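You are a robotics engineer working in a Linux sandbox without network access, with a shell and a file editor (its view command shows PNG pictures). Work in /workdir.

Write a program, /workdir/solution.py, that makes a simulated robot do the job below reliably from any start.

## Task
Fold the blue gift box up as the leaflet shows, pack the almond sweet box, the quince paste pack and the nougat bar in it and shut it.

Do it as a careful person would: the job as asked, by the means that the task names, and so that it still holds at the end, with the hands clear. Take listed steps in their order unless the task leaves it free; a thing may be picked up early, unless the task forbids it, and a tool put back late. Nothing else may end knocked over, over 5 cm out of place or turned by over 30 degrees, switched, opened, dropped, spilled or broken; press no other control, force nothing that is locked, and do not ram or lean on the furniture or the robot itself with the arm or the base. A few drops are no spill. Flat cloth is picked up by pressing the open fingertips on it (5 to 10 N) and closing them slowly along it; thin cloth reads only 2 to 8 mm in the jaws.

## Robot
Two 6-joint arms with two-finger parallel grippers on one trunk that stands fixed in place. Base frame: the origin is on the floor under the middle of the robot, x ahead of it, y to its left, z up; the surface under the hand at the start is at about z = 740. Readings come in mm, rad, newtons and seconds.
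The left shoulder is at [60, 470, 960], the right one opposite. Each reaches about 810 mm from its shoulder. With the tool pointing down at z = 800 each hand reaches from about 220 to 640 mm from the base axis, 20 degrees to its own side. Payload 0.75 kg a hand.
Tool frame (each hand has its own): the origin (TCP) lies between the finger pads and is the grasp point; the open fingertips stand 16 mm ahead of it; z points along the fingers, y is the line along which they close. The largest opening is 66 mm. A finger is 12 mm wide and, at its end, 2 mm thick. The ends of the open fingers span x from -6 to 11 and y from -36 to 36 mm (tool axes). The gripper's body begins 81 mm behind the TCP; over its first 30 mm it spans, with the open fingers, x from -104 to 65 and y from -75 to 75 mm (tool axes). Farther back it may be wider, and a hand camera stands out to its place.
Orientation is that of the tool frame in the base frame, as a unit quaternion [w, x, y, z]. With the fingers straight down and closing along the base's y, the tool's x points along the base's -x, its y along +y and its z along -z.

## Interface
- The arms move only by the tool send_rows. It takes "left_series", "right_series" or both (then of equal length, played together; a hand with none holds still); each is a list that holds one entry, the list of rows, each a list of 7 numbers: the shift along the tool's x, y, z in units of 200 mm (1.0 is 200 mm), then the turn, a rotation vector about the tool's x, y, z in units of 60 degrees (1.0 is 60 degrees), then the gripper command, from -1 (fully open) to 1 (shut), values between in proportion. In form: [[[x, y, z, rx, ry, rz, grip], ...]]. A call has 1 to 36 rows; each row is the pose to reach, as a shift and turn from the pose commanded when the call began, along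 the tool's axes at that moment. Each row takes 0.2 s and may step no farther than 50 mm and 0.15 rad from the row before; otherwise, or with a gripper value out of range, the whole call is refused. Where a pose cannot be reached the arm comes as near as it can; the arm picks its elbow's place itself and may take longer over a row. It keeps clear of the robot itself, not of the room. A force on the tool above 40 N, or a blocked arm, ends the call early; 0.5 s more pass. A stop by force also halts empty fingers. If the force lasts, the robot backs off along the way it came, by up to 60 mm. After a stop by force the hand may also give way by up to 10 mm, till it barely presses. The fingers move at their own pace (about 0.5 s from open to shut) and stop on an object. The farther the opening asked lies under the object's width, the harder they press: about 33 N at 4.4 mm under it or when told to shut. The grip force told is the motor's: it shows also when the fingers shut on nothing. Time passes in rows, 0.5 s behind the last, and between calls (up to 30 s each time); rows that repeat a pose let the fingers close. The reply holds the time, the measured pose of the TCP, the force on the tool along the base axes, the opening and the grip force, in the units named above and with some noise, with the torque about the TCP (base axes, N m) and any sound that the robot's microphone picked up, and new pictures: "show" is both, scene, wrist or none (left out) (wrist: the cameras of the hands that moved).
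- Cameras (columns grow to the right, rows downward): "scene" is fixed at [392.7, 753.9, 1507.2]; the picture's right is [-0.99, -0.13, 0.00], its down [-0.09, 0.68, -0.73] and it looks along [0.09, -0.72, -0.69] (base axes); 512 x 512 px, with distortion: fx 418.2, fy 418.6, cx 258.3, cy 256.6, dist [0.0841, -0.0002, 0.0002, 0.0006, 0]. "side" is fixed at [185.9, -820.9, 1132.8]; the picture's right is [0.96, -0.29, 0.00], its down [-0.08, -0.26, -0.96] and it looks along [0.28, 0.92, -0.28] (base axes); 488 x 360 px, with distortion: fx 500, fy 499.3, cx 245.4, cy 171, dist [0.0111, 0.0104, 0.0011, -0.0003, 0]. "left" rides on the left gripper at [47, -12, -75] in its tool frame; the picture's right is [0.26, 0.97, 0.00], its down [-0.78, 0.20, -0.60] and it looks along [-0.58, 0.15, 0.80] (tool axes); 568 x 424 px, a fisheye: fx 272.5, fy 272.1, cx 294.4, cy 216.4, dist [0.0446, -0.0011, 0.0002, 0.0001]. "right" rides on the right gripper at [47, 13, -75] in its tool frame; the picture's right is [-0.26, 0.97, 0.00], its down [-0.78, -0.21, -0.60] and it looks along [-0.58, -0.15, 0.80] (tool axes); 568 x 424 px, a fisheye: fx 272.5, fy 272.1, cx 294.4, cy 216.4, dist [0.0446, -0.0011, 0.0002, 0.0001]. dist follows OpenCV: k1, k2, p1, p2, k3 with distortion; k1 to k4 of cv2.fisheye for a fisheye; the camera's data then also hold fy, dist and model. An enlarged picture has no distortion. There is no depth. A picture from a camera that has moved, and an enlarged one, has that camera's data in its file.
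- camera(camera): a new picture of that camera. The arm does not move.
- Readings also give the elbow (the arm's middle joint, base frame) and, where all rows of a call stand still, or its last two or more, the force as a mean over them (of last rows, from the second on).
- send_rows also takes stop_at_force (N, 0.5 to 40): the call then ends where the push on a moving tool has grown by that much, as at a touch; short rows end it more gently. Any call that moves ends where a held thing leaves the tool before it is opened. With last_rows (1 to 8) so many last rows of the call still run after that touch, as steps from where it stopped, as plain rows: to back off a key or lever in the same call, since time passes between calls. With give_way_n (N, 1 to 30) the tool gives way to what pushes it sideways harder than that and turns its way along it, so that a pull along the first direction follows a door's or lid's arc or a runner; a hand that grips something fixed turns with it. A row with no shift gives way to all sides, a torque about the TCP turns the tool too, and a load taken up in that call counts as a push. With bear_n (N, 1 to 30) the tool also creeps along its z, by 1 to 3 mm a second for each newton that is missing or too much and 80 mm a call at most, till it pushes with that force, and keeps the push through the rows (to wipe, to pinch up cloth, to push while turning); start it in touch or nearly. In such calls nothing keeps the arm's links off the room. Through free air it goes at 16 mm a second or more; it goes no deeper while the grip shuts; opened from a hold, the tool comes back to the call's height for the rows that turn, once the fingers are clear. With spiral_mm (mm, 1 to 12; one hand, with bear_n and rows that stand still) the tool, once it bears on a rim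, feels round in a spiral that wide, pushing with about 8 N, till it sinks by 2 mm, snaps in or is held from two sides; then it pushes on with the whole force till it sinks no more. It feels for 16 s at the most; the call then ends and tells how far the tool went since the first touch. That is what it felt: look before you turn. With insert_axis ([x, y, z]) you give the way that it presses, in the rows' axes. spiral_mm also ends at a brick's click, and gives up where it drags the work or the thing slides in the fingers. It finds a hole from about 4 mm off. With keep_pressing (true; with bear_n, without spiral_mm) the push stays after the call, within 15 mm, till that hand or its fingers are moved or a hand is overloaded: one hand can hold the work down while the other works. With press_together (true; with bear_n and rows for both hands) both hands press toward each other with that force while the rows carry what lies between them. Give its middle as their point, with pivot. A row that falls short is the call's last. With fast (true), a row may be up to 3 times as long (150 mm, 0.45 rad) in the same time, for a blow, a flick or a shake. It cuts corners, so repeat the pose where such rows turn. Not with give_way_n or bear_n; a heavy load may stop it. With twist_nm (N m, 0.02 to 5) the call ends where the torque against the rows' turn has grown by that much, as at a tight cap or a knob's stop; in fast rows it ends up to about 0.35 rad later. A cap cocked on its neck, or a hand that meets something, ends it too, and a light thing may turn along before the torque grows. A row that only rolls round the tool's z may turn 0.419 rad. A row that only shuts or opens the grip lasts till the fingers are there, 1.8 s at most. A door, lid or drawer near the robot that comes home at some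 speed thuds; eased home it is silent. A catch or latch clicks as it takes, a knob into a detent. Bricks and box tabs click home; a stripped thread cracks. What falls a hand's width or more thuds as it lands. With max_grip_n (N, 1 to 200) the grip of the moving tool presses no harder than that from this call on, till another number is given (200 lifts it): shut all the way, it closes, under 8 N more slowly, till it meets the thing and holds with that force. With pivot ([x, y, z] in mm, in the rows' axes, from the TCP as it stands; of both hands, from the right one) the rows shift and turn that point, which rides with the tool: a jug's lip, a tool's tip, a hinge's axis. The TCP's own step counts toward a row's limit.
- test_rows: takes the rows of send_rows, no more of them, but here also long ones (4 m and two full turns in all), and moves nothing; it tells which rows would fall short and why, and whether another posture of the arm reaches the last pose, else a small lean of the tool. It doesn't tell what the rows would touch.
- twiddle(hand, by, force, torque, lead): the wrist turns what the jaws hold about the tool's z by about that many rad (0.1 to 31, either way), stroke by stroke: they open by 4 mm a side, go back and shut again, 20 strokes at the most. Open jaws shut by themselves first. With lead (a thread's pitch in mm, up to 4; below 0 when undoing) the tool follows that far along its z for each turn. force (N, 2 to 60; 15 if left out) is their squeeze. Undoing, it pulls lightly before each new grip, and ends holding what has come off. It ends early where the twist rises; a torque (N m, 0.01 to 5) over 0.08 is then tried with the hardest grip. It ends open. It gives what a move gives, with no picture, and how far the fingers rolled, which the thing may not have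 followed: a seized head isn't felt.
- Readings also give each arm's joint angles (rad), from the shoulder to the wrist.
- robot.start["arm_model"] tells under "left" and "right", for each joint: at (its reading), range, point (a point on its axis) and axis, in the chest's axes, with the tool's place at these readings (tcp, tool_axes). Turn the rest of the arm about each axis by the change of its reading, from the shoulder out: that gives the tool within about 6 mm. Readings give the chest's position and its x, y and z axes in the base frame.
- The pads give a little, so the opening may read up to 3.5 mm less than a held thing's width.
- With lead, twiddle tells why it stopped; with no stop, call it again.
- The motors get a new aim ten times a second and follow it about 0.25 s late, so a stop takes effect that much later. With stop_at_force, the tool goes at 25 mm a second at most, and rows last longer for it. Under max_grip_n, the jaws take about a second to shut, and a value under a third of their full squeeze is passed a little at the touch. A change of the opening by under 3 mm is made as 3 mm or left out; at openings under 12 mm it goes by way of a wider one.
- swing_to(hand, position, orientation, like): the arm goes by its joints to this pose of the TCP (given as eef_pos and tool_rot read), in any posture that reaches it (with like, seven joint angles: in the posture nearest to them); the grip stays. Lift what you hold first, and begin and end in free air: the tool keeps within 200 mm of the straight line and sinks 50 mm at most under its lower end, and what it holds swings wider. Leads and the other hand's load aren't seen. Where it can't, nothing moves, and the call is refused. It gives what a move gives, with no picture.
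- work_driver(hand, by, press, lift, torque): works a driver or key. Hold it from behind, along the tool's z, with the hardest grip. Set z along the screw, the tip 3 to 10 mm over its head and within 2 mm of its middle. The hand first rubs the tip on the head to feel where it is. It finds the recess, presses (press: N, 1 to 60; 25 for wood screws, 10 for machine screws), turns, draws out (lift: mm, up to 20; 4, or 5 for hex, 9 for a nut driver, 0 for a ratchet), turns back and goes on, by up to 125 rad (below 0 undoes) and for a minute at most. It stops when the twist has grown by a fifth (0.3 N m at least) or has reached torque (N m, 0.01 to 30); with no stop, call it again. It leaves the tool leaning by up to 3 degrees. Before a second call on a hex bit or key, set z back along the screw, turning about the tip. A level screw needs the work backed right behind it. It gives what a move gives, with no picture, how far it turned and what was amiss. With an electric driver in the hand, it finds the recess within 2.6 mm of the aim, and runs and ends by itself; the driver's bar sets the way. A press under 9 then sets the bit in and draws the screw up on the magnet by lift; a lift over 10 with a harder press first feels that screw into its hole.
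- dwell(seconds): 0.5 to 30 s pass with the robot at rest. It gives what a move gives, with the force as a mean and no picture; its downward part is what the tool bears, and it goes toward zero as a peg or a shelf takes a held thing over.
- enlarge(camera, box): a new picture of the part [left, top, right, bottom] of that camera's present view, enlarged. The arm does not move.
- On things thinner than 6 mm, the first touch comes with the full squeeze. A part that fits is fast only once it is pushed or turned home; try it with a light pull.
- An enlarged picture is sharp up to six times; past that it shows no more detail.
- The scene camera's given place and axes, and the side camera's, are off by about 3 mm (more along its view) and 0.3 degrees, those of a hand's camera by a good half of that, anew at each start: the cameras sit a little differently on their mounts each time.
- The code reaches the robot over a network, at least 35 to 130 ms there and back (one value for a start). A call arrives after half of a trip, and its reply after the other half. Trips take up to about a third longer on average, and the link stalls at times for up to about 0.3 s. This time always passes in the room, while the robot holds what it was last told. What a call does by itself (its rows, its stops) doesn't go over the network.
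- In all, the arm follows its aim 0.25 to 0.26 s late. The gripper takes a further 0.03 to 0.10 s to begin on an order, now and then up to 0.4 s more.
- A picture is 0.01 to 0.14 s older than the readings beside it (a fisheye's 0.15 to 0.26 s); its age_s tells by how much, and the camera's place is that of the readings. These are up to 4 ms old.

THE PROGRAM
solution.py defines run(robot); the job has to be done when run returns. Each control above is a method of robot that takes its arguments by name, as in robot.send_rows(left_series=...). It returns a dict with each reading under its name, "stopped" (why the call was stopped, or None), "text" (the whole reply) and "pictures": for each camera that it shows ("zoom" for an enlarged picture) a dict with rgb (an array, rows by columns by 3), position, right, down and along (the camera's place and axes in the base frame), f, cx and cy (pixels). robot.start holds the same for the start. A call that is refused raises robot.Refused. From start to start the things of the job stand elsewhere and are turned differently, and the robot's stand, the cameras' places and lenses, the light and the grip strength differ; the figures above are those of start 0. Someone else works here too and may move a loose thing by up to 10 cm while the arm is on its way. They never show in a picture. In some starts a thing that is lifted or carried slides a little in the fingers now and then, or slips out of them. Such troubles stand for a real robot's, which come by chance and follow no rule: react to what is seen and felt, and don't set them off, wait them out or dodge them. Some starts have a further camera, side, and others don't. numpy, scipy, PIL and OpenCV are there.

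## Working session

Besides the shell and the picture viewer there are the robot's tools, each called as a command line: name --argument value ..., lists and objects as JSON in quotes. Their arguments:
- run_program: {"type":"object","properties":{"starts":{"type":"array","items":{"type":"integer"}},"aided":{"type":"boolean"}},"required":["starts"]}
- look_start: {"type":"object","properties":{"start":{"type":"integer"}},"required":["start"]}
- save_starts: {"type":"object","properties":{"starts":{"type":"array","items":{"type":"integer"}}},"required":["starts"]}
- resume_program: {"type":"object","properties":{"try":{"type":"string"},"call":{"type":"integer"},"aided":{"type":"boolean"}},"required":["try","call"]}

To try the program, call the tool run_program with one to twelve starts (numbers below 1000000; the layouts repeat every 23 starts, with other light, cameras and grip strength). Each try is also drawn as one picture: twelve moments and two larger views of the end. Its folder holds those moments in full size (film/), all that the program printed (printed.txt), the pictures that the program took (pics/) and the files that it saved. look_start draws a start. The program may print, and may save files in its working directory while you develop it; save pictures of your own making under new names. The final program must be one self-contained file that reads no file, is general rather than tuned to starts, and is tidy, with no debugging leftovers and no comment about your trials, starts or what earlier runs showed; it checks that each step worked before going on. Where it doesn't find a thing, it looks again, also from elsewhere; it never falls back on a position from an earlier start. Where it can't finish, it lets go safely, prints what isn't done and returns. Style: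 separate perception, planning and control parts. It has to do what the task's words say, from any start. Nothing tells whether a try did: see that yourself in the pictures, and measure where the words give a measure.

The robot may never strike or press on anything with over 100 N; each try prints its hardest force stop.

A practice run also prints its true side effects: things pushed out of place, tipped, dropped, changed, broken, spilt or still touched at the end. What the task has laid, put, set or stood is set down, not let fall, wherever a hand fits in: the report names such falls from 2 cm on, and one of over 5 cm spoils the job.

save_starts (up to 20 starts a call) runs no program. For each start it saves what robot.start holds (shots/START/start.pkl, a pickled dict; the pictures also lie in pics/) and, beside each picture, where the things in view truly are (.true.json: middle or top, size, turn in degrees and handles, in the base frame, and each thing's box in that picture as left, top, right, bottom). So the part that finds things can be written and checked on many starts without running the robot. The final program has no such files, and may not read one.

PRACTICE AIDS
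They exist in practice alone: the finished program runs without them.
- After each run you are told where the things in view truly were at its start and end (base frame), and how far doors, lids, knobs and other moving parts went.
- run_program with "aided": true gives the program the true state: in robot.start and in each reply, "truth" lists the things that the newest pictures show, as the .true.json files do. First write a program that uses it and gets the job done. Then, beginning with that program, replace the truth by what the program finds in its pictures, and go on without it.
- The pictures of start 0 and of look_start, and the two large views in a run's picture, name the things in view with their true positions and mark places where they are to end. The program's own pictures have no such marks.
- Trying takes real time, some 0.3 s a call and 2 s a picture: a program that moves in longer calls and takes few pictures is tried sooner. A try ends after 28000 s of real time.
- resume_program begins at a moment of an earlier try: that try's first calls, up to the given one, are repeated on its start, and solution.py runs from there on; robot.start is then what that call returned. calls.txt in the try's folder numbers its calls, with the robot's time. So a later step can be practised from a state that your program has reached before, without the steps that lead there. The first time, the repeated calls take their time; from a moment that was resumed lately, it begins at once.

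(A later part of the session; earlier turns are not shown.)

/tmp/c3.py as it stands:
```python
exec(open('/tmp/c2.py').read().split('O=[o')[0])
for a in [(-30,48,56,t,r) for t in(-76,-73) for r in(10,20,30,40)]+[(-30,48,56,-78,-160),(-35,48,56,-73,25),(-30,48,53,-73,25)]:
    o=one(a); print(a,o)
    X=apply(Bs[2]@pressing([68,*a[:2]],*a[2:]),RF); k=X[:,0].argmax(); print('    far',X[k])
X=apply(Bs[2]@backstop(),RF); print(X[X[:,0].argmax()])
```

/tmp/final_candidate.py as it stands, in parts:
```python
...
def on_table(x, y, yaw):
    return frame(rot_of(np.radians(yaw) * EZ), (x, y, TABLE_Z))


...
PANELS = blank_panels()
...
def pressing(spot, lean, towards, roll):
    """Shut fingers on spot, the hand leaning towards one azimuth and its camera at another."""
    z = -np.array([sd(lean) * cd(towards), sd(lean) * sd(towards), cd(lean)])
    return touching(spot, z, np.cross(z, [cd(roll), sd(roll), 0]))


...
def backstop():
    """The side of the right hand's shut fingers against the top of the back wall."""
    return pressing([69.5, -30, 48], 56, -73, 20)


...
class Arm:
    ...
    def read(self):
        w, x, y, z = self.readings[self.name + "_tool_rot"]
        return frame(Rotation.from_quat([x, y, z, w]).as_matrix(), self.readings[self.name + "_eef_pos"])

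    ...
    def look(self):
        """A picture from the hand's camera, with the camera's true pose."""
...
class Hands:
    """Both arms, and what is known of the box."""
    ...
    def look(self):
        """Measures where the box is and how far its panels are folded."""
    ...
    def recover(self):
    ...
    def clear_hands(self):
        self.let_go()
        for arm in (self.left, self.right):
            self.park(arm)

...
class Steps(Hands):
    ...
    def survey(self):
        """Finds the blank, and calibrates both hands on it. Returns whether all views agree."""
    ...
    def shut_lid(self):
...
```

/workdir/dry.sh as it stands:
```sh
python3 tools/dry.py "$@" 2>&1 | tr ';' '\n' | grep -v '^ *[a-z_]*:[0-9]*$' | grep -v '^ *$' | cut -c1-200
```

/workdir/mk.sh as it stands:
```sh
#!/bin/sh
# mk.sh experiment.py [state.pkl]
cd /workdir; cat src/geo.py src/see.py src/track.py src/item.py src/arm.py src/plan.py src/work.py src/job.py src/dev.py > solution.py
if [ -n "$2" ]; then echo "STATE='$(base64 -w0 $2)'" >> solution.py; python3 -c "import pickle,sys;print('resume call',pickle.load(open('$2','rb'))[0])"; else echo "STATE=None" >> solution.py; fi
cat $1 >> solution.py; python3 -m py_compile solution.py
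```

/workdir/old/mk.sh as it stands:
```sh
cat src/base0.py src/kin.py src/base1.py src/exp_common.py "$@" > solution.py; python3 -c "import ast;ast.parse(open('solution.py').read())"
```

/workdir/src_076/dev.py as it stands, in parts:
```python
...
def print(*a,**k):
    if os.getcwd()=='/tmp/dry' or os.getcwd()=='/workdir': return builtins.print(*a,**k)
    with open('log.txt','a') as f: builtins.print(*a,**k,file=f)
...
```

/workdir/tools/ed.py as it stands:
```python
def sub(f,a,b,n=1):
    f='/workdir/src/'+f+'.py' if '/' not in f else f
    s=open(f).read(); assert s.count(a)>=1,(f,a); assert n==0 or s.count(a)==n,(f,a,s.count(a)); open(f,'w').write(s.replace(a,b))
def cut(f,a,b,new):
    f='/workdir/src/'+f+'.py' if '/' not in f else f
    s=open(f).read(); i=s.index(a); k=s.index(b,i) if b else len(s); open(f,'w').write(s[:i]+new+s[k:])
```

View /workdir/start0/pics/000_scene.png

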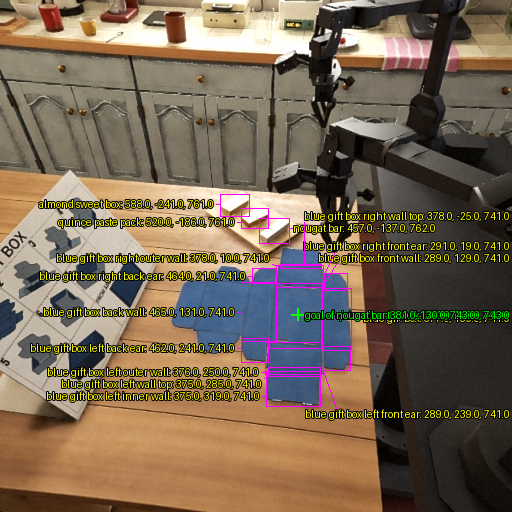

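```bash
cd /workdir; cat > x/retry.py <<'E'
import os
if 'BS' in os.environ: backstop=lambda: pressing(*eval(os.environ['BS']))
_lg=Hands.let_go
def lg(j):
    if j.holder is j.right and j.right.gap<2.5: j.right.__dict__['gap']=0
    _lg(j)
Hands.let_go=lg
def experiment(j):
    j.survey(); 
    for x,y,yaw,lid,tuck in ((335,100,-16,20,60),(350,104,-12,20,60),(365,104,-9,45,70),(375,104,-12,45,70),(388,101,-6,30,65),(400,110,-3,55,80)):
        j.box=on_table(x,y,yaw)
        for n in PANELS: j.angles[n]=90.0
        j.angles.update(lid=lid,tuck=tuck); j.seen=dict(j.angles); j.locked=set(PANELS)-{'lid','tuck','left wing','right wing'}
        print('== case',x,y,yaw,lid)
        try:
            j.shut_lid(); j.look(); print('== shut',j.holder)
        except Mishap as e: print('== MISHAP',e); j.recover()
    j.clear_hands()
E
sh mk.sh x/retry.py; for b in "[69.5,-30,48],56,-73,20" "[69.5,-30,48],56,-73,10" "[69.5,-30,48],56,-73,30" "[68.3,-30,48],56,-78,-160" "[70,-20,48],62,-68,-50"; do echo "#### $b"; BS=$b BOARD=-60 sh dry.sh | tail -40; done; cp /tmp/final_candidate.py solution.py; grep -n "def gap" -A3 src/arm.py; grep -n "self.gap" src/arm.py
```

```text
#### [69.5,-30,48],56,-73,20
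== case 335 100 -16 20
   DRY ['pinch_tuck:12', 'lead_tuck_in:2'] right rail/board 3
   DRY ['let_go:8', 'lg:2'] right rail/board 3
   DRY ['jaws:2', 'let_go:9'] right rail/board 3
== shut None
== case 350 104 -12 20
   DRY ['pinch_tuck:12', 'lead_tuck_in:2'] right rail/board 5
   DRY ['let_go:8', 'lg:2'] right rail/board 5
   DRY ['jaws:2', 'let_go:9'] right rail/board 5
== shut None
== case 365 104 -9 45
   DRY ['pinch_tuck:12', 'lead_tuck_in:2'] right rail/board 6
   DRY ['let_go:8', 'lg:2'] right rail/board 6
   DRY ['jaws:2', 'let_go:9'] right rail/board 6
== shut None
== case 375 104 -12 45
   DRY ['pinch_tuck:12', 'lead_tuck_in:2'] right rail/board 5
   DRY ['let_go:8', 'lg:2'] right rail/board 5
   DRY ['jaws:2', 'let_go:9'] right rail/board 5
== shut None
== case 388 101 -6 30
   DRY ['pinch_tuck:12', 'lead_tuck_in:2'] right rail/board 6
   DRY ['let_go:8', 'lg:2'] right rail/board 7
   DRY ['jaws:2', 'let_go:9'] right rail/board 7
   DRY ['park:2', 'let_go:12'] right UNREACH q[ 40  50  60  60  50 170] 0
== shut None
== case 400 110 -3 55
   DRY ['pinch_tuck:12', 'lead_tuck_in:2'] right UNREACH q[ 40  70  40  60  60 170] 0
   DRY ['let_go:8', 'lg:2'] right UNREACH q[ 40  70  40  60  60 170] 0
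   DRY ['jaws:2', 'let_go:9'] right UNREACH q[ 40  70  40  60  60 170] 0
   DRY ['let_go:10', 'lg:2'] right UNREACH q[ 40  60  40  60  60 180] 0 | right UNREACH q[ 40  60  50  60  60 180] 0
   DRY ['park:2', 'let_go:12'] right UNREACH q[ 40  60  50  60  60 180] 0
== shut None
time 322.9999999999923
#### [69.5,-30,48],56,-73,10
== case 335 100 -16 20
   DRY ['pinch_tuck:12', 'lead_tuck_in:2'] right rail/board 3
   DRY ['let_go:8', 'lg:2'] right rail/board 3
   DRY ['jaws:2', 'let_go:9'] right rail/board 3
   DRY ['park:2', 'let_go:12'] right UNREACH q[ 50  30  90  70  40 180] 0 | right hous/other hous 14
== shut None
== case 350 104 -12 20
   DRY ['pinch_tuck:12', 'lead_tuck_in:2'] right rail/board 5
   DRY ['let_go:8', 'lg:2'] right rail/board 5
   DRY ['jaws:2', 'let_go:9'] right rail/board 5
   DRY ['park:2', 'let_go:12'] right UNREACH q[ 40  40  80  70  40 170] 0 | right UNREACH q[ 40  40  80  70  40 180] 0 | right hous/other hous 13
== shut None
== case 365 104 -9 45
   DRY ['pinch_tuck:12', 'lead_tuck_in:2'] right rail/board 7
   DRY ['let_go:8', 'lg:2'] right rail/board 7
   DRY ['jaws:2', 'let_go:9'] right rail/board 7
   DRY ['let_go:10', 'lg:2'] right UNREACH q[ 40  50  70  70  50 170] 0
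   DRY ['park:2', 'let_go:12'] right UNREACH q[ 40  50  70  70  50 170] 0
== shut None
== case 375 104 -12 45
   DRY ['pinch_tuck:12', 'lead_tuck_in:2'] right rail/board 5
   DRY ['let_go:8', 'lg:2'] right rail/board 6
   DRY ['jaws:2', 'let_go:9'] right rail/board 6
   DRY ['let_go:10', 'lg:2'] right UNREACH q[ 40  50  70  70  40 170] 0
   DRY ['park:2', 'let_go:12'] right UNREACH q[ 40  50  70  70  40 170] 0
== shut None
== case 388 101 -6 30
   DRY ['pinch_tuck:12', 'lead_tuck_in:2'] right rail/board 8
   DRY ['let_go:10', 'lg:2'] right UNREACH q[ 40  60  60  70  50 170] 0 | right UNREACH q[ 40  50  60  60  50 180] 0
   DRY ['park:2', 'let_go:12'] right UNREACH q[ 40  50  60  60  50 180] 0 | right UNREACH q[ 40  50  60  60  50 170] 0
== shut None
== case 400 110 -3 55
== MISHAP the right arm does not reach where it has to go
time 286.69999999999396
#### [69.5,-30,48],56,-73,30
== case 335 100 -16 20
   DRY ['pinch_tuck:12', 'lead_tuck_in:2'] right rail/board 3
   DRY ['let_go:8', 'lg:2'] right rail/board 3
   DRY ['jaws:2', 'let_go:9'] right rail/board 3
== shut None
== case 350 104 -12 20
   DRY ['pinch_tuck:12', 'lead_tuck_in:2'] right rail/board 5
   DRY ['let_go:8', 'lg:2'] right rail/board 5
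   DRY ['jaws:2', 'let_go:9'] right rail/board 5
== shut None
== case 365 104 -9 45
   DRY ['pinch_tuck:12', 'lead_tuck_in:2'] right rail/board 6
   DRY ['let_go:8', 'lg:2'] right rail/board 6
   DRY ['jaws:2', 'let_go:9'] right rail/board 6
== shut None
== case 375 104 -12 45
   DRY ['pinch_tuck:12', 'lead_tuck_in:2'] right rail/board 5
   DRY ['let_go:8', 'lg:2'] right rail/board 6
   DRY ['jaws:2', 'let_go:9'] right rail/board 6
== shut None
== case 388 101 -6 30
   DRY ['pinch_tuck:12', 'lead_tuck_in:2'] right rail/board 7
   DRY ['let_go:8', 'lg:2'] right rail/board 7
   DRY ['jaws:2', 'let_go:9'] right rail/board 7
== shut None
== case 400 110 -3 55
   DRY ['pinch_tuck:12', 'lead_tuck_in:2'] right UNREACH q[ 40  70  40  60  60 170] 0
   DRY ['let_go:8', 'lg:2'] right UNREACH q[ 40  70  40  60  60 170] 0
   DRY ['jaws:2', 'let_go:9'] right UNREACH q[ 40  70  40  60  60 170] 0
   DRY ['let_go:10', 'lg:2'] right UNREACH q[ 40  60  40  60  60 170] 0
== shut None
time 319.59999999999246
#### [68.3,-30,48],56,-78,-160
== case 335 100 -16 20
   DRY ['pinch_tuck:12', 'lead_tuck_in:2'] right rail/board 2
   DRY ['let_go:8', 'lg:2'] right rail/board 5
   DRY ['jaws:2', 'let_go:9'] right rail/board 5
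== shut None
== case 350 104 -12 20
   DRY ['pinch_tuck:12', 'lead_tuck_in:2'] right rail/board 4
== shut None
== case 365 104 -9 45
   DRY ['pinch_tuck:12', 'lead_tuck_in:2'] right rail/board 6
== shut None
== case 375 104 -12 45
   DRY ['pinch_tuck:12', 'lead_tuck_in:2'] right rail/board 5
== shut None
== case 388 101 -6 30
   DRY ['pinch_tuck:12', 'lead_tuck_in:2'] right rail/board 7
== shut None
== case 400 110 -3 55
== shut None
time 248.99999999999582
#### [70,-20,48],62,-68,-50
== case 335 100 -16 20
   DRY ['let_go:10', 'lg:2'] right hous/other hous 20
   DRY ['park:2', 'let_go:12'] right f+/other f+ 25
== shut None
== case 350 104 -12 20
   DRY ['let_go:10', 'lg:2'] right hous/other hous 21
== shut None
== case 365 104 -9 45
   DRY ['let_go:10', 'lg:2'] right hous/other hous 21
== shut None
== case 375 104 -12 45
   DRY ['let_go:10', 'lg:2'] right hous/other hous 21
== shut None
== case 388 101 -6 30
   DRY ['let_go:10', 'lg:2'] right hous/other hous 22
== shut None
== case 400 110 -3 55
   DRY ['pinch_tuck:12', 'lead_tuck_in:2'] right UNREACH q[  40   70   40   70   70 -130] 0 | right UNREACH q[  40   80   20   60   70 -130] 0
   DRY ['let_go:8', 'lg:2'] right UNREACH q[  40   80   20   60   70 -130] 0
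   DRY ['jaws:2', 'let_go:9'] right UNREACH q[  40   80   20   60   70 -130] 0
   DRY ['let_go:10', 'lg:2'] right UNREACH q[  40   70   20   60   70 -120] 0 | right UNREACH q[  40   70   30   60   70 -120] 0 | right hous/other hous 21
   DRY ['park:2', 'let_go:12'] right hous/other hous 24
== shut None
time 296.79999999999353
147:    def gap(self):
148-        return self.readings[self.name + "_finger_gap"]
149-
150-    @property
276:        parts = [finger_corners(self.gap + 4, side) for side in (1, -1)] + [
286:        picture.tool, picture.gap = self.pose, self.gap
```

```bash
cd /workdir; sh mk.sh x/retry.py; python3 /tmp/c3.py | cut -c1-200; sed -i 's/^def lg(j):/def lg(j):\n    if j.holder is j.right: j.right.readings["right_finger_gap"]=0.0/; /__dict__/d' x/retry.py; sh mk.sh x/retry.py; BS="[69.5,-30,48],56,-73,30" BOARD=-60 sh dry.sh | tail -40; cp /tmp/final_candidate.py solution.py
```

```text
(-30, 48, 56, -76, 10) None
    far [520.2 -33.8 828.8]
(-30, 48, 56, -76, 20) None
    far [524.4 -30.1 833.4]
(-30, 48, 56, -76, 30) None
    far [528.1 -26.  838.6]
(-30, 48, 56, -76, 40) None
    far [530.6 -21.6 844.7]
(-30, 48, 56, -73, 10) None
    far [524.  -31.2 827.6]
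(-30, 48, 56, -73, 20) (40, (-30, 48, 56, -73, 20), 'u', np.float64(69.4), 'cv', -38, 62, [22, 14, 8, -90, -90], 'low', 35, 'lid', 2, 'y.u 0.19')
    far [528.1 -27.4 832. ]
(-30, 48, 56, -73, 30) (40, (-30, 48, 56, -73, 30), 'u', np.float64(67.7), 'cv', -38, 61, [22, 14, 8, -90, 3], 'low', 34, 'lid', 0, 'y.u 0.28')
    far [531.7 -23.3 837. ]
(-30, 48, 56, -73, 40) None
    far [534.7 -18.7 842.8]
(-30, 48, 56, -78, -160) (39, (-30, 48, 56, -78, -160), 'u', np.float64(68.3), 'cv', -37, 61, [18, 15, 10, 4, 6], 'low', 35, 'lid', 2, 'y.u -0.19')
    far [596.2 -52.5 863.9]
(-35, 48, 56, -73, 25) None
    far [529.5 -30.4 834.4]
(-30, 48, 53, -73, 25) (34, (-30, 48, 53, -73, 25), 'u', np.float64(68.8), 'cv', -37, 61, [20, 11, 6, -90, -90], 'low', 40, 'lid', 1, 'y.u 0.26')
    far [529.6 -22.6 840. ]
[529.6 -27.6 832. ]
== case 335 100 -16 20
   DRY ['pinch_tuck:12', 'lead_tuck_in:2'] right rail/board 3
   DRY ['lift_off:1', 'let_go:6'] right rail/board 3
== shut None
== case 350 104 -12 20
   DRY ['pinch_tuck:12', 'lead_tuck_in:2'] right rail/board 5
   DRY ['lift_off:1', 'let_go:6'] right rail/board 5
== shut None
== case 365 104 -9 45
   DRY ['pinch_tuck:12', 'lead_tuck_in:2'] right rail/board 6
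   DRY ['lift_off:1', 'let_go:6'] right rail/board 6
== shut None
== case 375 104 -12 45
   DRY ['pinch_tuck:12', 'lead_tuck_in:2'] right rail/board 5
   DRY ['lift_off:1', 'let_go:6'] right rail/board 6
== shut None
== case 388 101 -6 30
   DRY ['pinch_tuck:12', 'lead_tuck_in:2'] right rail/board 7
   DRY ['lift_off:1', 'let_go:6'] right rail/board 7
== shut None
== case 400 110 -3 55
   DRY ['pinch_tuck:12', 'lead_tuck_in:2'] right UNREACH q[ 40  70  40  60  60 170] 0
   DRY ['lift_off:1', 'let_go:6'] right UNREACH q[ 40  70  40  60  60 170] 0
== shut None
time 312.9999999999926
```

```bash
cd /workdir; python3 - <<'E'
exec(open('/workdir/tools/ed.py').read())
sub('plan','pressing([69.5, -30, 48], 56, -73, 20)','pressing([68.2, -30, 48], 56, -73, 30)')
E
sh mk.sh x/retry.py; BOARD=-60 sh dry.sh | grep -v "rail/board" | tail -20; python3 tools/final.py; diff solution.py /tmp/final_candidate.py; tail -15 solution.py; rm -rf src_077; cp -r src src_077
```

```text
== case 335 100 -16 20
== shut None
== case 350 104 -12 20
== shut None
== case 365 104 -9 45
== shut None
== case 375 104 -12 45
== shut None
== case 388 101 -6 30
== shut None
== case 400 110 -3 55
   DRY ['pinch_tuck:12', 'lead_tuck_in:2'] right UNREACH q[ 40  70  40  60  60 170] 0
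   DRY ['lift_off:1', 'let_go:6'] right UNREACH q[ 40  70  40  60  60 170] 0
== shut None
time 312.7999999999926
2197 []
undefined set()
unused ['run', '__init__', '__init__', '__init__', '__init__', '__init__', '__init__'] []
1023c1023
<     return pressing([68.2, -30, 48], 56, -73, 30)
---
>     return pressing([69.5, -30, 48], 56, -73, 20)
                ("shut the lid", self.shut)]


def run(robot):
    job = Job(robot)
    stages = job.stages()
    for index, (_, stage) in enumerate(stages):
        try:
            stage()
        except Exception as trouble:  # Whatever has gone wrong, the hands have to let go.
            job.give_up()
            print(f"Stopped: {trouble}. Not done: {', '.join(what for what, _ in stages[index:])}.")
            return
    job.clear_hands()
    print("The box is folded, packed and shut.")
```

run_program --starts '[107,110,118,119,120,121,122,123,124,125,126,127]' --aided false

```text
start 107: the program ran to its end; ended at 1856 s after 811 calls; force stops 0; side effects: none; picture: runs/078_start107/film.png
truly, at the start (base frame, mm): blue gift box middle [306.0, 134.0, 741.0], turned -100.0 degrees; almond sweet box middle [354.0, -319.0, 761.0], turned -175.0 degrees; blue gift box inside top [310.0, 133.0, 743.0], turned -100.0 degrees; quince paste pack middle [351.0, -232.0, 761.0], turned 176.0 degrees; nougat bar middle [349.0, -152.0, 762.0], turned -174.0 degrees; blue gift box right back ear middle [373.0, 11.0, 741.0], turned to 0.0 degrees (shut 90.0, open 0.0); blue gift box back wall middle [393.0, 119.0, 741.0], turned to -0.0 degrees (shut 90.0, open 0.0); blue gift box right outer wall middle [286.0, 16.0, 741.0], turned to -0.0 degrees (shut 90.0, open 0.0); blue gift box right wall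 top middle [280.0, -19.0, 741.0], turned to 0.0 degrees (shut 90.0, open 0.0); blue gift box right lid wing middle [462.0, 6.0, 741.0], turned to 0.0 degrees (shut 90.0, open 0.0); blue gift box lid middle [478.0, 105.0, 741.0], turned to -0.0 degrees (shut 90.0, open 0.0); blue gift box right inner wall middle [274.0, -52.0, 741.0], turned to 0.0 degrees (shut 90.0, open 0.0); blue gift box right front ear middle [202.0, 40.0, 741.0], turned to -0.0 degrees (shut 90.0, open 0.0); blue gift box front wall middle [220.0, 149.0, 741.0], turned to 0.0 degrees (shut 90.0, open 0.0); blue gift box left back ear middle [410.0, 228.0, 741.0], turned to 0.0 degrees (shut 90.0, open 0.0); blue gift box left outer wall middle [326.0, 252.0, 741.0], turned to -0.0 degrees (shut 90.0, open 0.0)
truly, at the end (base frame, mm): blue gift box middle [336.0, 99.0, 741.0], turned -103.0 degrees; almond sweet box middle [334.0, 60.0, 752.0], turned -14.0 degrees; blue gift box inside top [340.0, 98.0, 743.0], turned -103.0 degrees; quince paste pack middle [351.0, 139.0, 752.0], turned -14.0 degrees; nougat bar middle [342.0, 102.0, 753.0], turned -13.0 degrees; blue gift box left wall top middle [356.0, 182.0, 804.0], turned to 92.9 degrees (shut 90.0, open 0.0); blue gift box left front ear middle [325.0, 189.0, 772.0], turned to 89.5 degrees (shut 90.0, open 0.0); sweets board middle [351.0, -237.0, 746.0], turned -178.0 degrees; blue gift box left outer wall middle [357.0, 185.0, 773.0], turned to 89.6 degrees (shut 90.0, open 0.0); blue gift box left lid wing middle [355.0, 171.0, 779.0], turned to 94.7 degrees (shut 90.0, open 0.0); blue gift box left inner wall middle [355.0, 178.0, 773.0], turned to 86.4 degrees (shut 90.0, open 0.0); blue gift box left back ear middle [386.0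, 174.0, 771.0], turned to 89.5 degrees (shut 90.0, open 0.0); blue gift box lid middle [337.0, 99.0, 802.0], turned to 91.2 degrees (shut 90.0, open 0.0); blue gift box front wall middle [281.0, 112.0, 773.0], turned to 89.2 degrees (shut 90.0, open 0.0); blue gift box tuck flap middle [284.0, 111.0, 772.0], turned to 88.4 degrees (shut 90.0, open 0.0); blue gift box back wall middle [391.0, 86.0, 773.0], turned to 91.2 degrees (shut 90.0, open 0.0)
truly, parts that move: blue gift box right back ear turns from 90 (shut) to 0 (open) degrees: 0 at the start, -76.6 to 146 on the way, 89.5 at the end; blue gift box back wall turns from 90 (shut) to 0 (open) degrees: -0 at the start, -0.6 to 161.9 on the way, 91.2 at the end; blue gift box right outer wall turns from 90 (shut) to 0 (open) degrees: -0 at the start, -0.1 to 90.3 on the way, 89.6 at the end; blue gift box right wall top turns from 90 (shut) to 0 (open) degrees: 0 at the start, -1.3 to 94.9 on the way, 90.3 at the end; blue gift box right lid wing turns from 90 (shut) to 0 (open) degrees: 0 at the start, -0.5 to 158.2 on the way, 94.1 at the end; blue gift box lid turns from 90 (shut) to 0 (open) degrees: -0 at the start, -58.4 to 91.2 on the way, 91.2 at the end; blue gift box right inner wall turns from 90 (shut) to 0 (open) degrees: 0 at the start, 0 to 110.4 on the way, 89 at the end; blue gift box right front ear turns from 90 (shut) to 0 (open) degrees: -0 at the start, -68 to 134.8 on the way, 89.5 at the end
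Trying to fold the panel 'lid': the box seems to have been moved
The box is folded, packed and shut.

start 110: the program ran to its end; ended at 1860 s after 795 calls; force stops 0; side effects: none; picture: runs/078_start110/film.png
truly, at the start (base frame, mm): blue gift box middle [346.0, 144.0, 741.0], turned -87.0 degrees; almond sweet box middle [467.0, -165.0, 761.0], turned 55.0 degrees; blue gift box inside top [350.0, 145.0, 743.0], turned -87.0 degrees; quince paste pack middle [535.0, -219.0, 761.0], turned 46.0 degrees; nougat bar middle [598.0, -268.0, 762.0], turned 56.0 degrees; blue gift box right front ear middle [264.0, 30.0, 741.0], turned to -0.0 degrees (shut 90.0, open 0.0); blue gift box front wall middle [258.0, 140.0, 741.0], turned to 0.0 degrees (shut 90.0, open 0.0); blue gift box right outer wall middle [351.0, 24.0, 741.0], turned to -0.0 degrees (shut 90.0, open 0.0); blue gift box right wall top middle [353.0, -10.0, 741.0], turned to 0.0 degrees (shut 90.0, open 0.0); blue gift box right inner wall middle [354.0, -45.0, 741.0], turned to 0.0 degrees (shut 90.0, open 0.0); blue gift box left front ear middle [254.0, 250.0, 741.0], turned to -0.0 degrees (shut 90.0, open 0.0); blue gift box right back ear middle [437.0, 39.0, 741.0], turned to 0.0 degrees (shut 90.0, open 0.0); blue gift box back wall middle [434.0, 148.0, 741.0], turned to -0.0 degrees (shut 90.0, open 0.0); sweets board middle [531.0, -215.0, 746.0], turned 52.0 degrees; blue gift box left outer wall middle [340.0, 264.0, 741.0], turned to -0.0 degrees (shut 90.0, open 0.0); blue gift box left wall top middle [338.0, 299.0, 741.0], turned to 0.0 degrees (shut 90.0, open 0.0)
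truly, at the end (base frame, mm): blue gift box middle [329.0, 115.0, 741.0], turned -99.0 degrees; almond sweet box middle [327.0, 76.0, 752.0], turned -10.0 degrees; blue gift box inside top [333.0, 114.0, 743.0], turned -99.0 degrees; quince paste pack middle [338.0, 155.0, 752.0], turned -9.0 degrees; nougat bar middle [335.0, 116.0, 753.0], turned -9.0 degrees; blue gift box left wall top middle [342.0, 199.0, 804.0], turned to 93.1 degrees (shut 90.0, open 0.0); blue gift box left front ear middle [311.0, 204.0, 772.0], turned to 89.5 degrees (shut 90.0, open 0.0); blue gift box left outer wall middle [343.0, 202.0, 773.0], turned to 89.6 degrees (shut 90.0, open 0.0); blue gift box left lid wing middle [342.0, 189.0, 779.0], turned to 93.3 degrees (shut 90.0, open 0.0); blue gift box left inner wall middle [342.0, 195.0, 773.0], turned to 86.3 degrees (shut 90.0, open 0.0); blue gift box left back ear middle [373.0, 194.0, 771.0], turned to 89.5 degrees (shut 90.0, open 0.0); blue gift box lid middle [329.0, 115.0, 802.0], turned to 91.1 degrees (shut 90.0, open 0.0); blue gift box front wall middle [273.0, 124.0, 773.0], turned to 89.2 degrees (shut 90.0, open 0.0); blue gift box tuck flap middle [276.0, 123.0, 772.0], turned to 88.5 degrees (shut 90.0, open 0.0); blue gift box back wall middle [384.0, 106.0, 773.0], turned to 91.2 degrees (shut 90.0, open 0.0); sweets board middle [531.0, -215.0, 746.0], turned 52.0 degrees
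truly, parts that move: blue gift box right front ear turns from 90 (shut) to 0 (open) degrees: -0 at the start, -61.8 to 140.7 on the way, 89.5 at the end; blue gift box front wall turns from 90 (shut) to 0 (open) degrees: 0 at the start, 0 to 155.9 on the way, 89.2 at the end; blue gift box right outer wall turns from 90 (shut) to 0 (open) degrees: -0 at the start, -0.2 to 90.4 on the way, 89.6 at the end; blue gift box right wall top turns from 90 (shut) to 0 (open) degrees: 0 at the start, -1.9 to 94 on the way, 89.6 at the end; blue gift box right inner wall turns from 90 (shut) to 0 (open) degrees: 0 at the start, 0 to 111.8 on the way, 89.7 at the end; blue gift box left front ear turns from 90 (shut) to 0 (open) degrees: -0 at the start, -61.8 to 151.3 on the way, 89.5 at the end; blue gift box right back ear turns from 90 (shut) to 0 (open) degrees: 0 at the start, -76.2 to 149.7 on the way, 89.5 at the end; blue gift box back wall turns from 90 (shut) to 0 (open) degrees: -0 at the start, -0.4 to 161.7 on the way, 91.2 at the end
The box is folded, packed and shut.

start 118: the program ran to its end; ended at 1711 s after 778 calls; force stops 2, the hardest at 40 N; side effects: none; picture: runs/078_start118/film.png
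truly, at the start (base frame, mm): blue gift box middle [328.0, 274.0, 741.0], turned -70.0 degrees; almond sweet box middle [386.0, -71.0, 761.0], turned -18.0 degrees; blue gift box inside top [332.0, 275.0, 743.0], turned -70.0 degrees; quince paste pack middle [354.0, -152.0, 761.0], turned -27.0 degrees; nougat bar middle [325.0, -226.0, 762.0], turned -17.0 degrees; blue gift box right back ear middle [448.0, 201.0, 741.0], turned to 0.0 degrees (shut 90.0, open 0.0); blue gift box back wall middle [411.0, 304.0, 741.0], turned to -0.0 degrees (shut 90.0, open 0.0); sweets board middle [356.0, -147.0, 746.0], turned -21.0 degrees; blue gift box right outer wall middle [370.0, 161.0, 741.0], turned to -0.0 degrees (shut 90.0, open 0.0); blue gift box right wall top middle [382.0, 129.0, 741.0], turned to 0.0 degrees (shut 90.0, open 0.0); blue gift box right lid wing middle [527.0, 241.0, 741.0], turned to 0.0 degrees (shut 90.0, open 0.0); blue gift box lid middle [492.0, 335.0, 741.0], turned to -0.0 degrees (shut 90.0, open 0.0); blue gift box right inner wall middle [394.0, 96.0, 741.0], turned to 0.0 degrees (shut 90.0, open 0.0); blue gift box right front ear middle [286.0, 141.0, 741.0], turned to -0.0 degrees (shut 90.0, open 0.0); blue gift box front wall middle [246.0, 243.0, 741.0], turned to 0.0 degrees (shut 90.0, open 0.0); blue gift box left back ear middle [371.0, 407.0, 741.0], turned to 0.0 degrees (shut 90.0, open 0.0)
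truly, at the end (base frame, mm): blue gift box middle [327.0, 108.0, 741.0], turned -105.0 degrees; almond sweet box middle [319.0, 71.0, 752.0], turned -14.0 degrees; blue gift box inside top [331.0, 107.0, 743.0], turned -105.0 degrees; quince paste pack middle [341.0, 147.0, 752.0], turned -15.0 degrees; nougat bar middle [331.0, 111.0, 753.0], turned -14.0 degrees; blue gift box left wall top middle [349.0, 190.0, 804.0], turned to 93.0 degrees (shut 90.0, open 0.0); blue gift box left front ear middle [318.0, 198.0, 772.0], turned to 89.5 degrees (shut 90.0, open 0.0); blue gift box left outer wall middle [350.0, 194.0, 773.0], turned to 89.6 degrees (shut 90.0, open 0.0); blue gift box left lid wing middle [347.0, 181.0, 779.0], turned to 93.4 degrees (shut 90.0, open 0.0); blue gift box left inner wall middle [348.0, 187.0, 773.0], turned to 86.3 degrees (shut 90.0, open 0.0); blue gift box left back ear middle [378.0, 182.0, 771.0], turned to 89.5 degrees (shut 90.0, open 0.0); blue gift box lid middle [327.0, 108.0, 802.0], turned to 91.2 degrees (shut 90.0, open 0.0); blue gift box front wall middle [272.0, 122.0, 773.0], turned to 89.2 degrees (shut 90.0, open 0.0); blue gift box tuck flap middle [275.0, 122.0, 772.0], turned to 88.4 degrees (shut 90.0, open 0.0); sweets board middle [356.0, -147.0, 746.0], turned -21.0 degrees; blue gift box back wall middle [381.0, 94.0, 773.0], turned to 91.2 degrees (shut 90.0, open 0.0)
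truly, parts that move: blue gift box right back ear turns from 90 (shut) to 0 (open) degrees: 0 at the start, -76.9 to 153.2 on the way, 89.5 at the end; blue gift box back wall turns from 90 (shut) to 0 (open) degrees: -0 at the start, -0.5 to 162 on the way, 91.2 at the end; blue gift box right outer wall turns from 90 (shut) to 0 (open) degrees: -0 at the start, -0.2 to 90.6 on the way, 89.6 at the end; blue gift box right wall top turns from 90 (shut) to 0 (open) degrees: 0 at the start, -1.9 to 94.3 on the way, 91 at the end; blue gift box right lid wing turns from 90 (shut) to 0 (open) degrees: 0 at the start, -0.7 to 156.6 on the way, 91.7 at the end; blue gift box lid turns from 90 (shut) to 0 (open) degrees: -0 at the start, -60.4 to 91.2 on the way, 91.2 at the end; blue gift box right inner wall turns from 90 (shut) to 0 (open) degrees: 0 at the start, 0 to 110.7 on the way, 88.4 at the end; blue gift box right front ear turns from 90 (shut) to 0 (open) degrees: -0 at the start, -27.9 to 142 on the way, 89.5 at the end
The box is folded, packed and shut.

start 119: the program ran to its end; ended at 1761 s after 764 calls; force stops 0; side effects: none; picture: runs/078_start119/film.png
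truly, at the start (base frame, mm): blue gift box middle [343.0, 133.0, 741.0], turned -127.0 degrees; almond sweet box middle [461.0, -297.0, 761.0], turned 102.0 degrees; blue gift box inside top [346.0, 131.0, 743.0], turned -127.0 degrees; quince paste pack middle [547.0, -283.0, 761.0], turned 93.0 degrees; nougat bar middle [626.0, -270.0, 762.0], turned 103.0 degrees; blue gift box right back ear middle [346.0, -7.0, 741.0], turned to 0.0 degrees (shut 90.0, open 0.0); blue gift box back wall middle [414.0, 80.0, 741.0], turned to -0.0 degrees (shut 90.0, open 0.0); blue gift box right outer wall middle [271.0, 37.0, 741.0], turned to -0.0 degrees (shut 90.0, open 0.0); blue gift box right wall top middle [250.0, 10.0, 741.0], turned to 0.0 degrees (shut 90.0, open 0.0); blue gift box right lid wing middle [422.0, -52.0, 741.0], turned to 0.0 degrees (shut 90.0, open 0.0); blue gift box right inner wall middle [229.0, -18.0, 741.0], turned to 0.0 degrees (shut 90.0, open 0.0); blue gift box lid middle [482.0, 28.0, 741.0], turned to -0.0 degrees (shut 90.0, open 0.0); blue gift box right front ear middle [208.0, 98.0, 741.0], turned to -0.0 degrees (shut 90.0, open 0.0); blue gift box front wall middle [273.0, 186.0, 741.0], turned to 0.0 degrees (shut 90.0, open 0.0); blue gift box left back ear middle [479.0, 168.0, 741.0], turned to 0.0 degrees (shut 90.0, open 0.0); blue gift box left outer wall middle [416.0, 229.0, 741.0], turned to -0.0 degrees (shut 90.0, open 0.0)
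truly, at the end (base frame, mm): blue gift box middle [329.0, 111.0, 741.0], turned -99.0 degrees; almond sweet box middle [328.0, 70.0, 752.0], turned -9.0 degrees; blue gift box inside top [333.0, 110.0, 743.0], turned -99.0 degrees; quince paste pack middle [340.0, 151.0, 752.0], turned -8.0 degrees; nougat bar middle [332.0, 109.0, 753.0], turned -9.0 degrees; blue gift box left wall top middle [343.0, 195.0, 804.0], turned to 93.1 degrees (shut 90.0, open 0.0); blue gift box left front ear middle [311.0, 200.0, 772.0], turned to 89.5 degrees (shut 90.0, open 0.0); blue gift box left outer wall middle [343.0, 198.0, 773.0], turned to 89.6 degrees (shut 90.0, open 0.0); blue gift box left lid wing middle [342.0, 185.0, 779.0], turned to 94.8 degrees (shut 90.0, open 0.0); blue gift box left inner wall middle [342.0, 191.0, 773.0], turned to 86.3 degrees (shut 90.0, open 0.0); blue gift box left back ear middle [373.0, 190.0, 771.0], turned to 89.5 degrees (shut 90.0, open 0.0); blue gift box lid middle [330.0, 111.0, 802.0], turned to 91.2 degrees (shut 90.0, open 0.0); blue gift box front wall middle [273.0, 120.0, 773.0], turned to 89.2 degrees (shut 90.0, open 0.0); blue gift box tuck flap middle [276.0, 119.0, 772.0], turned to 88.4 degrees (shut 90.0, open 0.0); sweets board middle [542.0, -284.0, 746.0], turned 99.0 degrees; blue gift box back wall middle [385.0, 102.0, 773.0], turned to 91.2 degrees (shut 90.0, open 0.0)
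truly, parts that move: blue gift box right back ear turns from 90 (shut) to 0 (open) degrees: 0 at the start, -75.2 to 148.7 on the way, 89.5 at the end; blue gift box back wall turns from 90 (shut) to 0 (open) degrees: -0 at the start, -0.1 to 161.4 on the way, 91.2 at the end; blue gift box right outer wall turns from 90 (shut) to 0 (open) degrees: -0 at the start, -0.1 to 91.5 on the way, 89.6 at the end; blue gift box right wall top turns from 90 (shut) to 0 (open) degrees: 0 at the start, -1.1 to 94.8 on the way, 89.6 at the end; blue gift box right lid wing turns from 90 (shut) to 0 (open) degrees: 0 at the start, -0.7 to 160.1 on the way, 95.4 at the end; blue gift box right inner wall turns from 90 (shut) to 0 (open) degrees: 0 at the start, 0 to 111.3 on the way, 89.8 at the end; blue gift box lid turns from 90 (shut) to 0 (open) degrees: -0 at the start, -57.8 to 91.3 on the way, 91.2 at the end; blue gift box right front ear turns from 90 (shut) to 0 (open) degrees: -0 at the start, -61.5 to 140.7 on the way, 89.5 at the end
The box is folded, packed and shut.

start 120: the program ran to its end; ended at 1728 s after 771 calls; force stops 0; side effects: none; picture: runs/078_start120/film.png
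truly, at the start (base frame, mm): blue gift box middle [415.0, 146.0, 741.0], turned -77.0 degrees; almond sweet box middle [433.0, -162.0, 761.0], turned -2.0 degrees; blue gift box inside top [419.0, 147.0, 743.0], turned -77.0 degrees; quince paste pack middle [425.0, -249.0, 761.0], turned -11.0 degrees; nougat bar middle [418.0, -328.0, 762.0], turned -1.0 degrees; sweets board middle [426.0, -244.0, 746.0], turned -5.0 degrees; blue gift box front wall middle [330.0, 127.0, 741.0], turned to 0.0 degrees (shut 90.0, open 0.0); blue gift box right front ear middle [355.0, 20.0, 741.0], turned to -0.0 degrees (shut 90.0, open 0.0); blue gift box right inner wall middle [456.0, -38.0, 741.0], turned to 0.0 degrees (shut 90.0, open 0.0); blue gift box right outer wall middle [441.0, 29.0, 741.0], turned to -0.0 degrees (shut 90.0, open 0.0); blue gift box right wall top middle [449.0, -5.0, 741.0], turned to 0.0 degrees (shut 90.0, open 0.0); blue gift box left front ear middle [307.0, 235.0, 741.0], turned to -0.0 degrees (shut 90.0, open 0.0); blue gift box left outer wall middle [389.0, 263.0, 741.0], turned to -0.0 degrees (shut 90.0, open 0.0); blue gift box right back ear middle [524.0, 58.0, 741.0], turned to 0.0 degrees (shut 90.0, open 0.0); blue gift box back wall middle [501.0, 165.0, 741.0], turned to -0.0 degrees (shut 90.0, open 0.0); blue gift box left wall top middle [381.0, 297.0, 741.0], turned to 0.0 degrees (shut 90.0, open 0.0)
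truly, at the end (base frame, mm): blue gift box middle [325.0, 110.0, 741.0], turned -103.0 degrees; almond sweet box middle [321.0, 66.0, 752.0], turned -12.0 degrees; blue gift box inside top [329.0, 109.0, 743.0], turned -103.0 degrees; quince paste pack middle [339.0, 158.0, 752.0], turned -11.0 degrees; nougat bar middle [327.0, 113.0, 753.0], turned 167.0 degrees; blue gift box left wall top middle [343.0, 193.0, 804.0], turned to 93.1 degrees (shut 90.0, open 0.0); blue gift box left front ear middle [312.0, 200.0, 772.0], turned to 89.5 degrees (shut 90.0, open 0.0); blue gift box left outer wall middle [344.0, 197.0, 773.0], turned to 89.6 degrees (shut 90.0, open 0.0); blue gift box left lid wing middle [342.0, 184.0, 780.0], turned to 92.9 degrees (shut 90.0, open 0.0); blue gift box left inner wall middle [342.0, 190.0, 773.0], turned to 86.2 degrees (shut 90.0, open 0.0); blue gift box left back ear middle [373.0, 187.0, 771.0], turned to 89.5 degrees (shut 90.0, open 0.0); sweets board middle [426.0, -244.0, 746.0], turned -5.0 degrees; blue gift box lid middle [325.0, 110.0, 803.0], turned to 90.3 degrees (shut 90.0, open 0.0); blue gift box tuck flap middle [272.0, 122.0, 774.0], turned to 89.3 degrees (shut 90.0, open 0.0); blue gift box front wall middle [269.0, 123.0, 773.0], turned to 89.3 degrees (shut 90.0, open 0.0); blue gift box back wall middle [379.0, 98.0, 773.0], turned to 91.0 degrees (shut 90.0, open 0.0)
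truly, parts that move: blue gift box front wall turns from 90 (shut) to 0 (open) degrees: 0 at the start, 0 to 157.2 on the way, 89.3 at the end; blue gift box right front ear turns from 90 (shut) to 0 (open) degrees: -0 at the start, -65.9 to 146.7 on the way, 89.5 at the end; blue gift box right inner wall turns from 90 (shut) to 0 (open) degrees: 0 at the start, 0 to 114.3 on the way, 88.6 at the end; blue gift box right outer wall turns from 90 (shut) to 0 (open) degrees: -0 at the start, -0.1 to 91.3 on the way, 89.6 at the end; blue gift box right wall top turns from 90 (shut) to 0 (open) degrees: 0 at the start, -2.8 to 94.4 on the way, 90.8 at the end; blue gift box left front ear turns from 90 (shut) to 0 (open) degrees: -0 at the start, -65.9 to 153 on the way, 89.5 at the end; blue gift box left outer wall turns from 90 (shut) to 0 (open) degrees: -0 at the start, -0.1 to 90.4 on the way, 89.6 at the end; blue gift box right back ear turns from 90 (shut) to 0 (open) degrees: 0 at the start, -73.9 to 149.7 on the way, 89.5 at the end
The box is folded, packed and shut.

start 121: the program ran to its end; ended at 1700 s after 735 calls; force stops 0; side effects: none; picture: runs/078_start121/film.png
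truly, at the start (base frame, mm): blue gift box middle [430.0, 238.0, 741.0], turned -77.0 degrees; almond sweet box middle [361.0, -80.0, 761.0], turned 78.0 degrees; blue gift box inside top [434.0, 239.0, 743.0], turned -77.0 degrees; quince paste pack middle [445.0, -103.0, 761.0], turned 69.0 degrees; nougat bar middle [523.0, -124.0, 762.0], turned 79.0 degrees; blue gift box left outer wall middle [404.0, 355.0, 741.0], turned to -0.0 degrees (shut 90.0, open 0.0); sweets board middle [440.0, -102.0, 746.0], turned 75.0 degrees; blue gift box left wall top middle [396.0, 389.0, 741.0], turned to 0.0 degrees (shut 90.0, open 0.0); blue gift box left front ear middle [321.0, 326.0, 741.0], turned to -0.0 degrees (shut 90.0, open 0.0); blue gift box left back ear middle [490.0, 364.0, 741.0], turned to 0.0 degrees (shut 90.0, open 0.0); blue gift box left inner wall middle [388.0, 422.0, 741.0], turned to 0.0 degrees (shut 90.0, open 0.0); blue gift box front wall middle [345.0, 218.0, 741.0], turned to 0.0 degrees (shut 90.0, open 0.0); blue gift box back wall middle [516.0, 257.0, 741.0], turned to -0.0 degrees (shut 90.0, open 0.0); blue gift box left lid wing middle [578.0, 374.0, 741.0], turned to 0.0 degrees (shut 90.0, open 0.0); blue gift box right inner wall middle [472.0, 53.0, 741.0], turned to 0.0 degrees (shut 90.0, open 0.0); blue gift box right front ear middle [370.0, 111.0, 741.0], turned to -0.0 degrees (shut 90.0, open 0.0)
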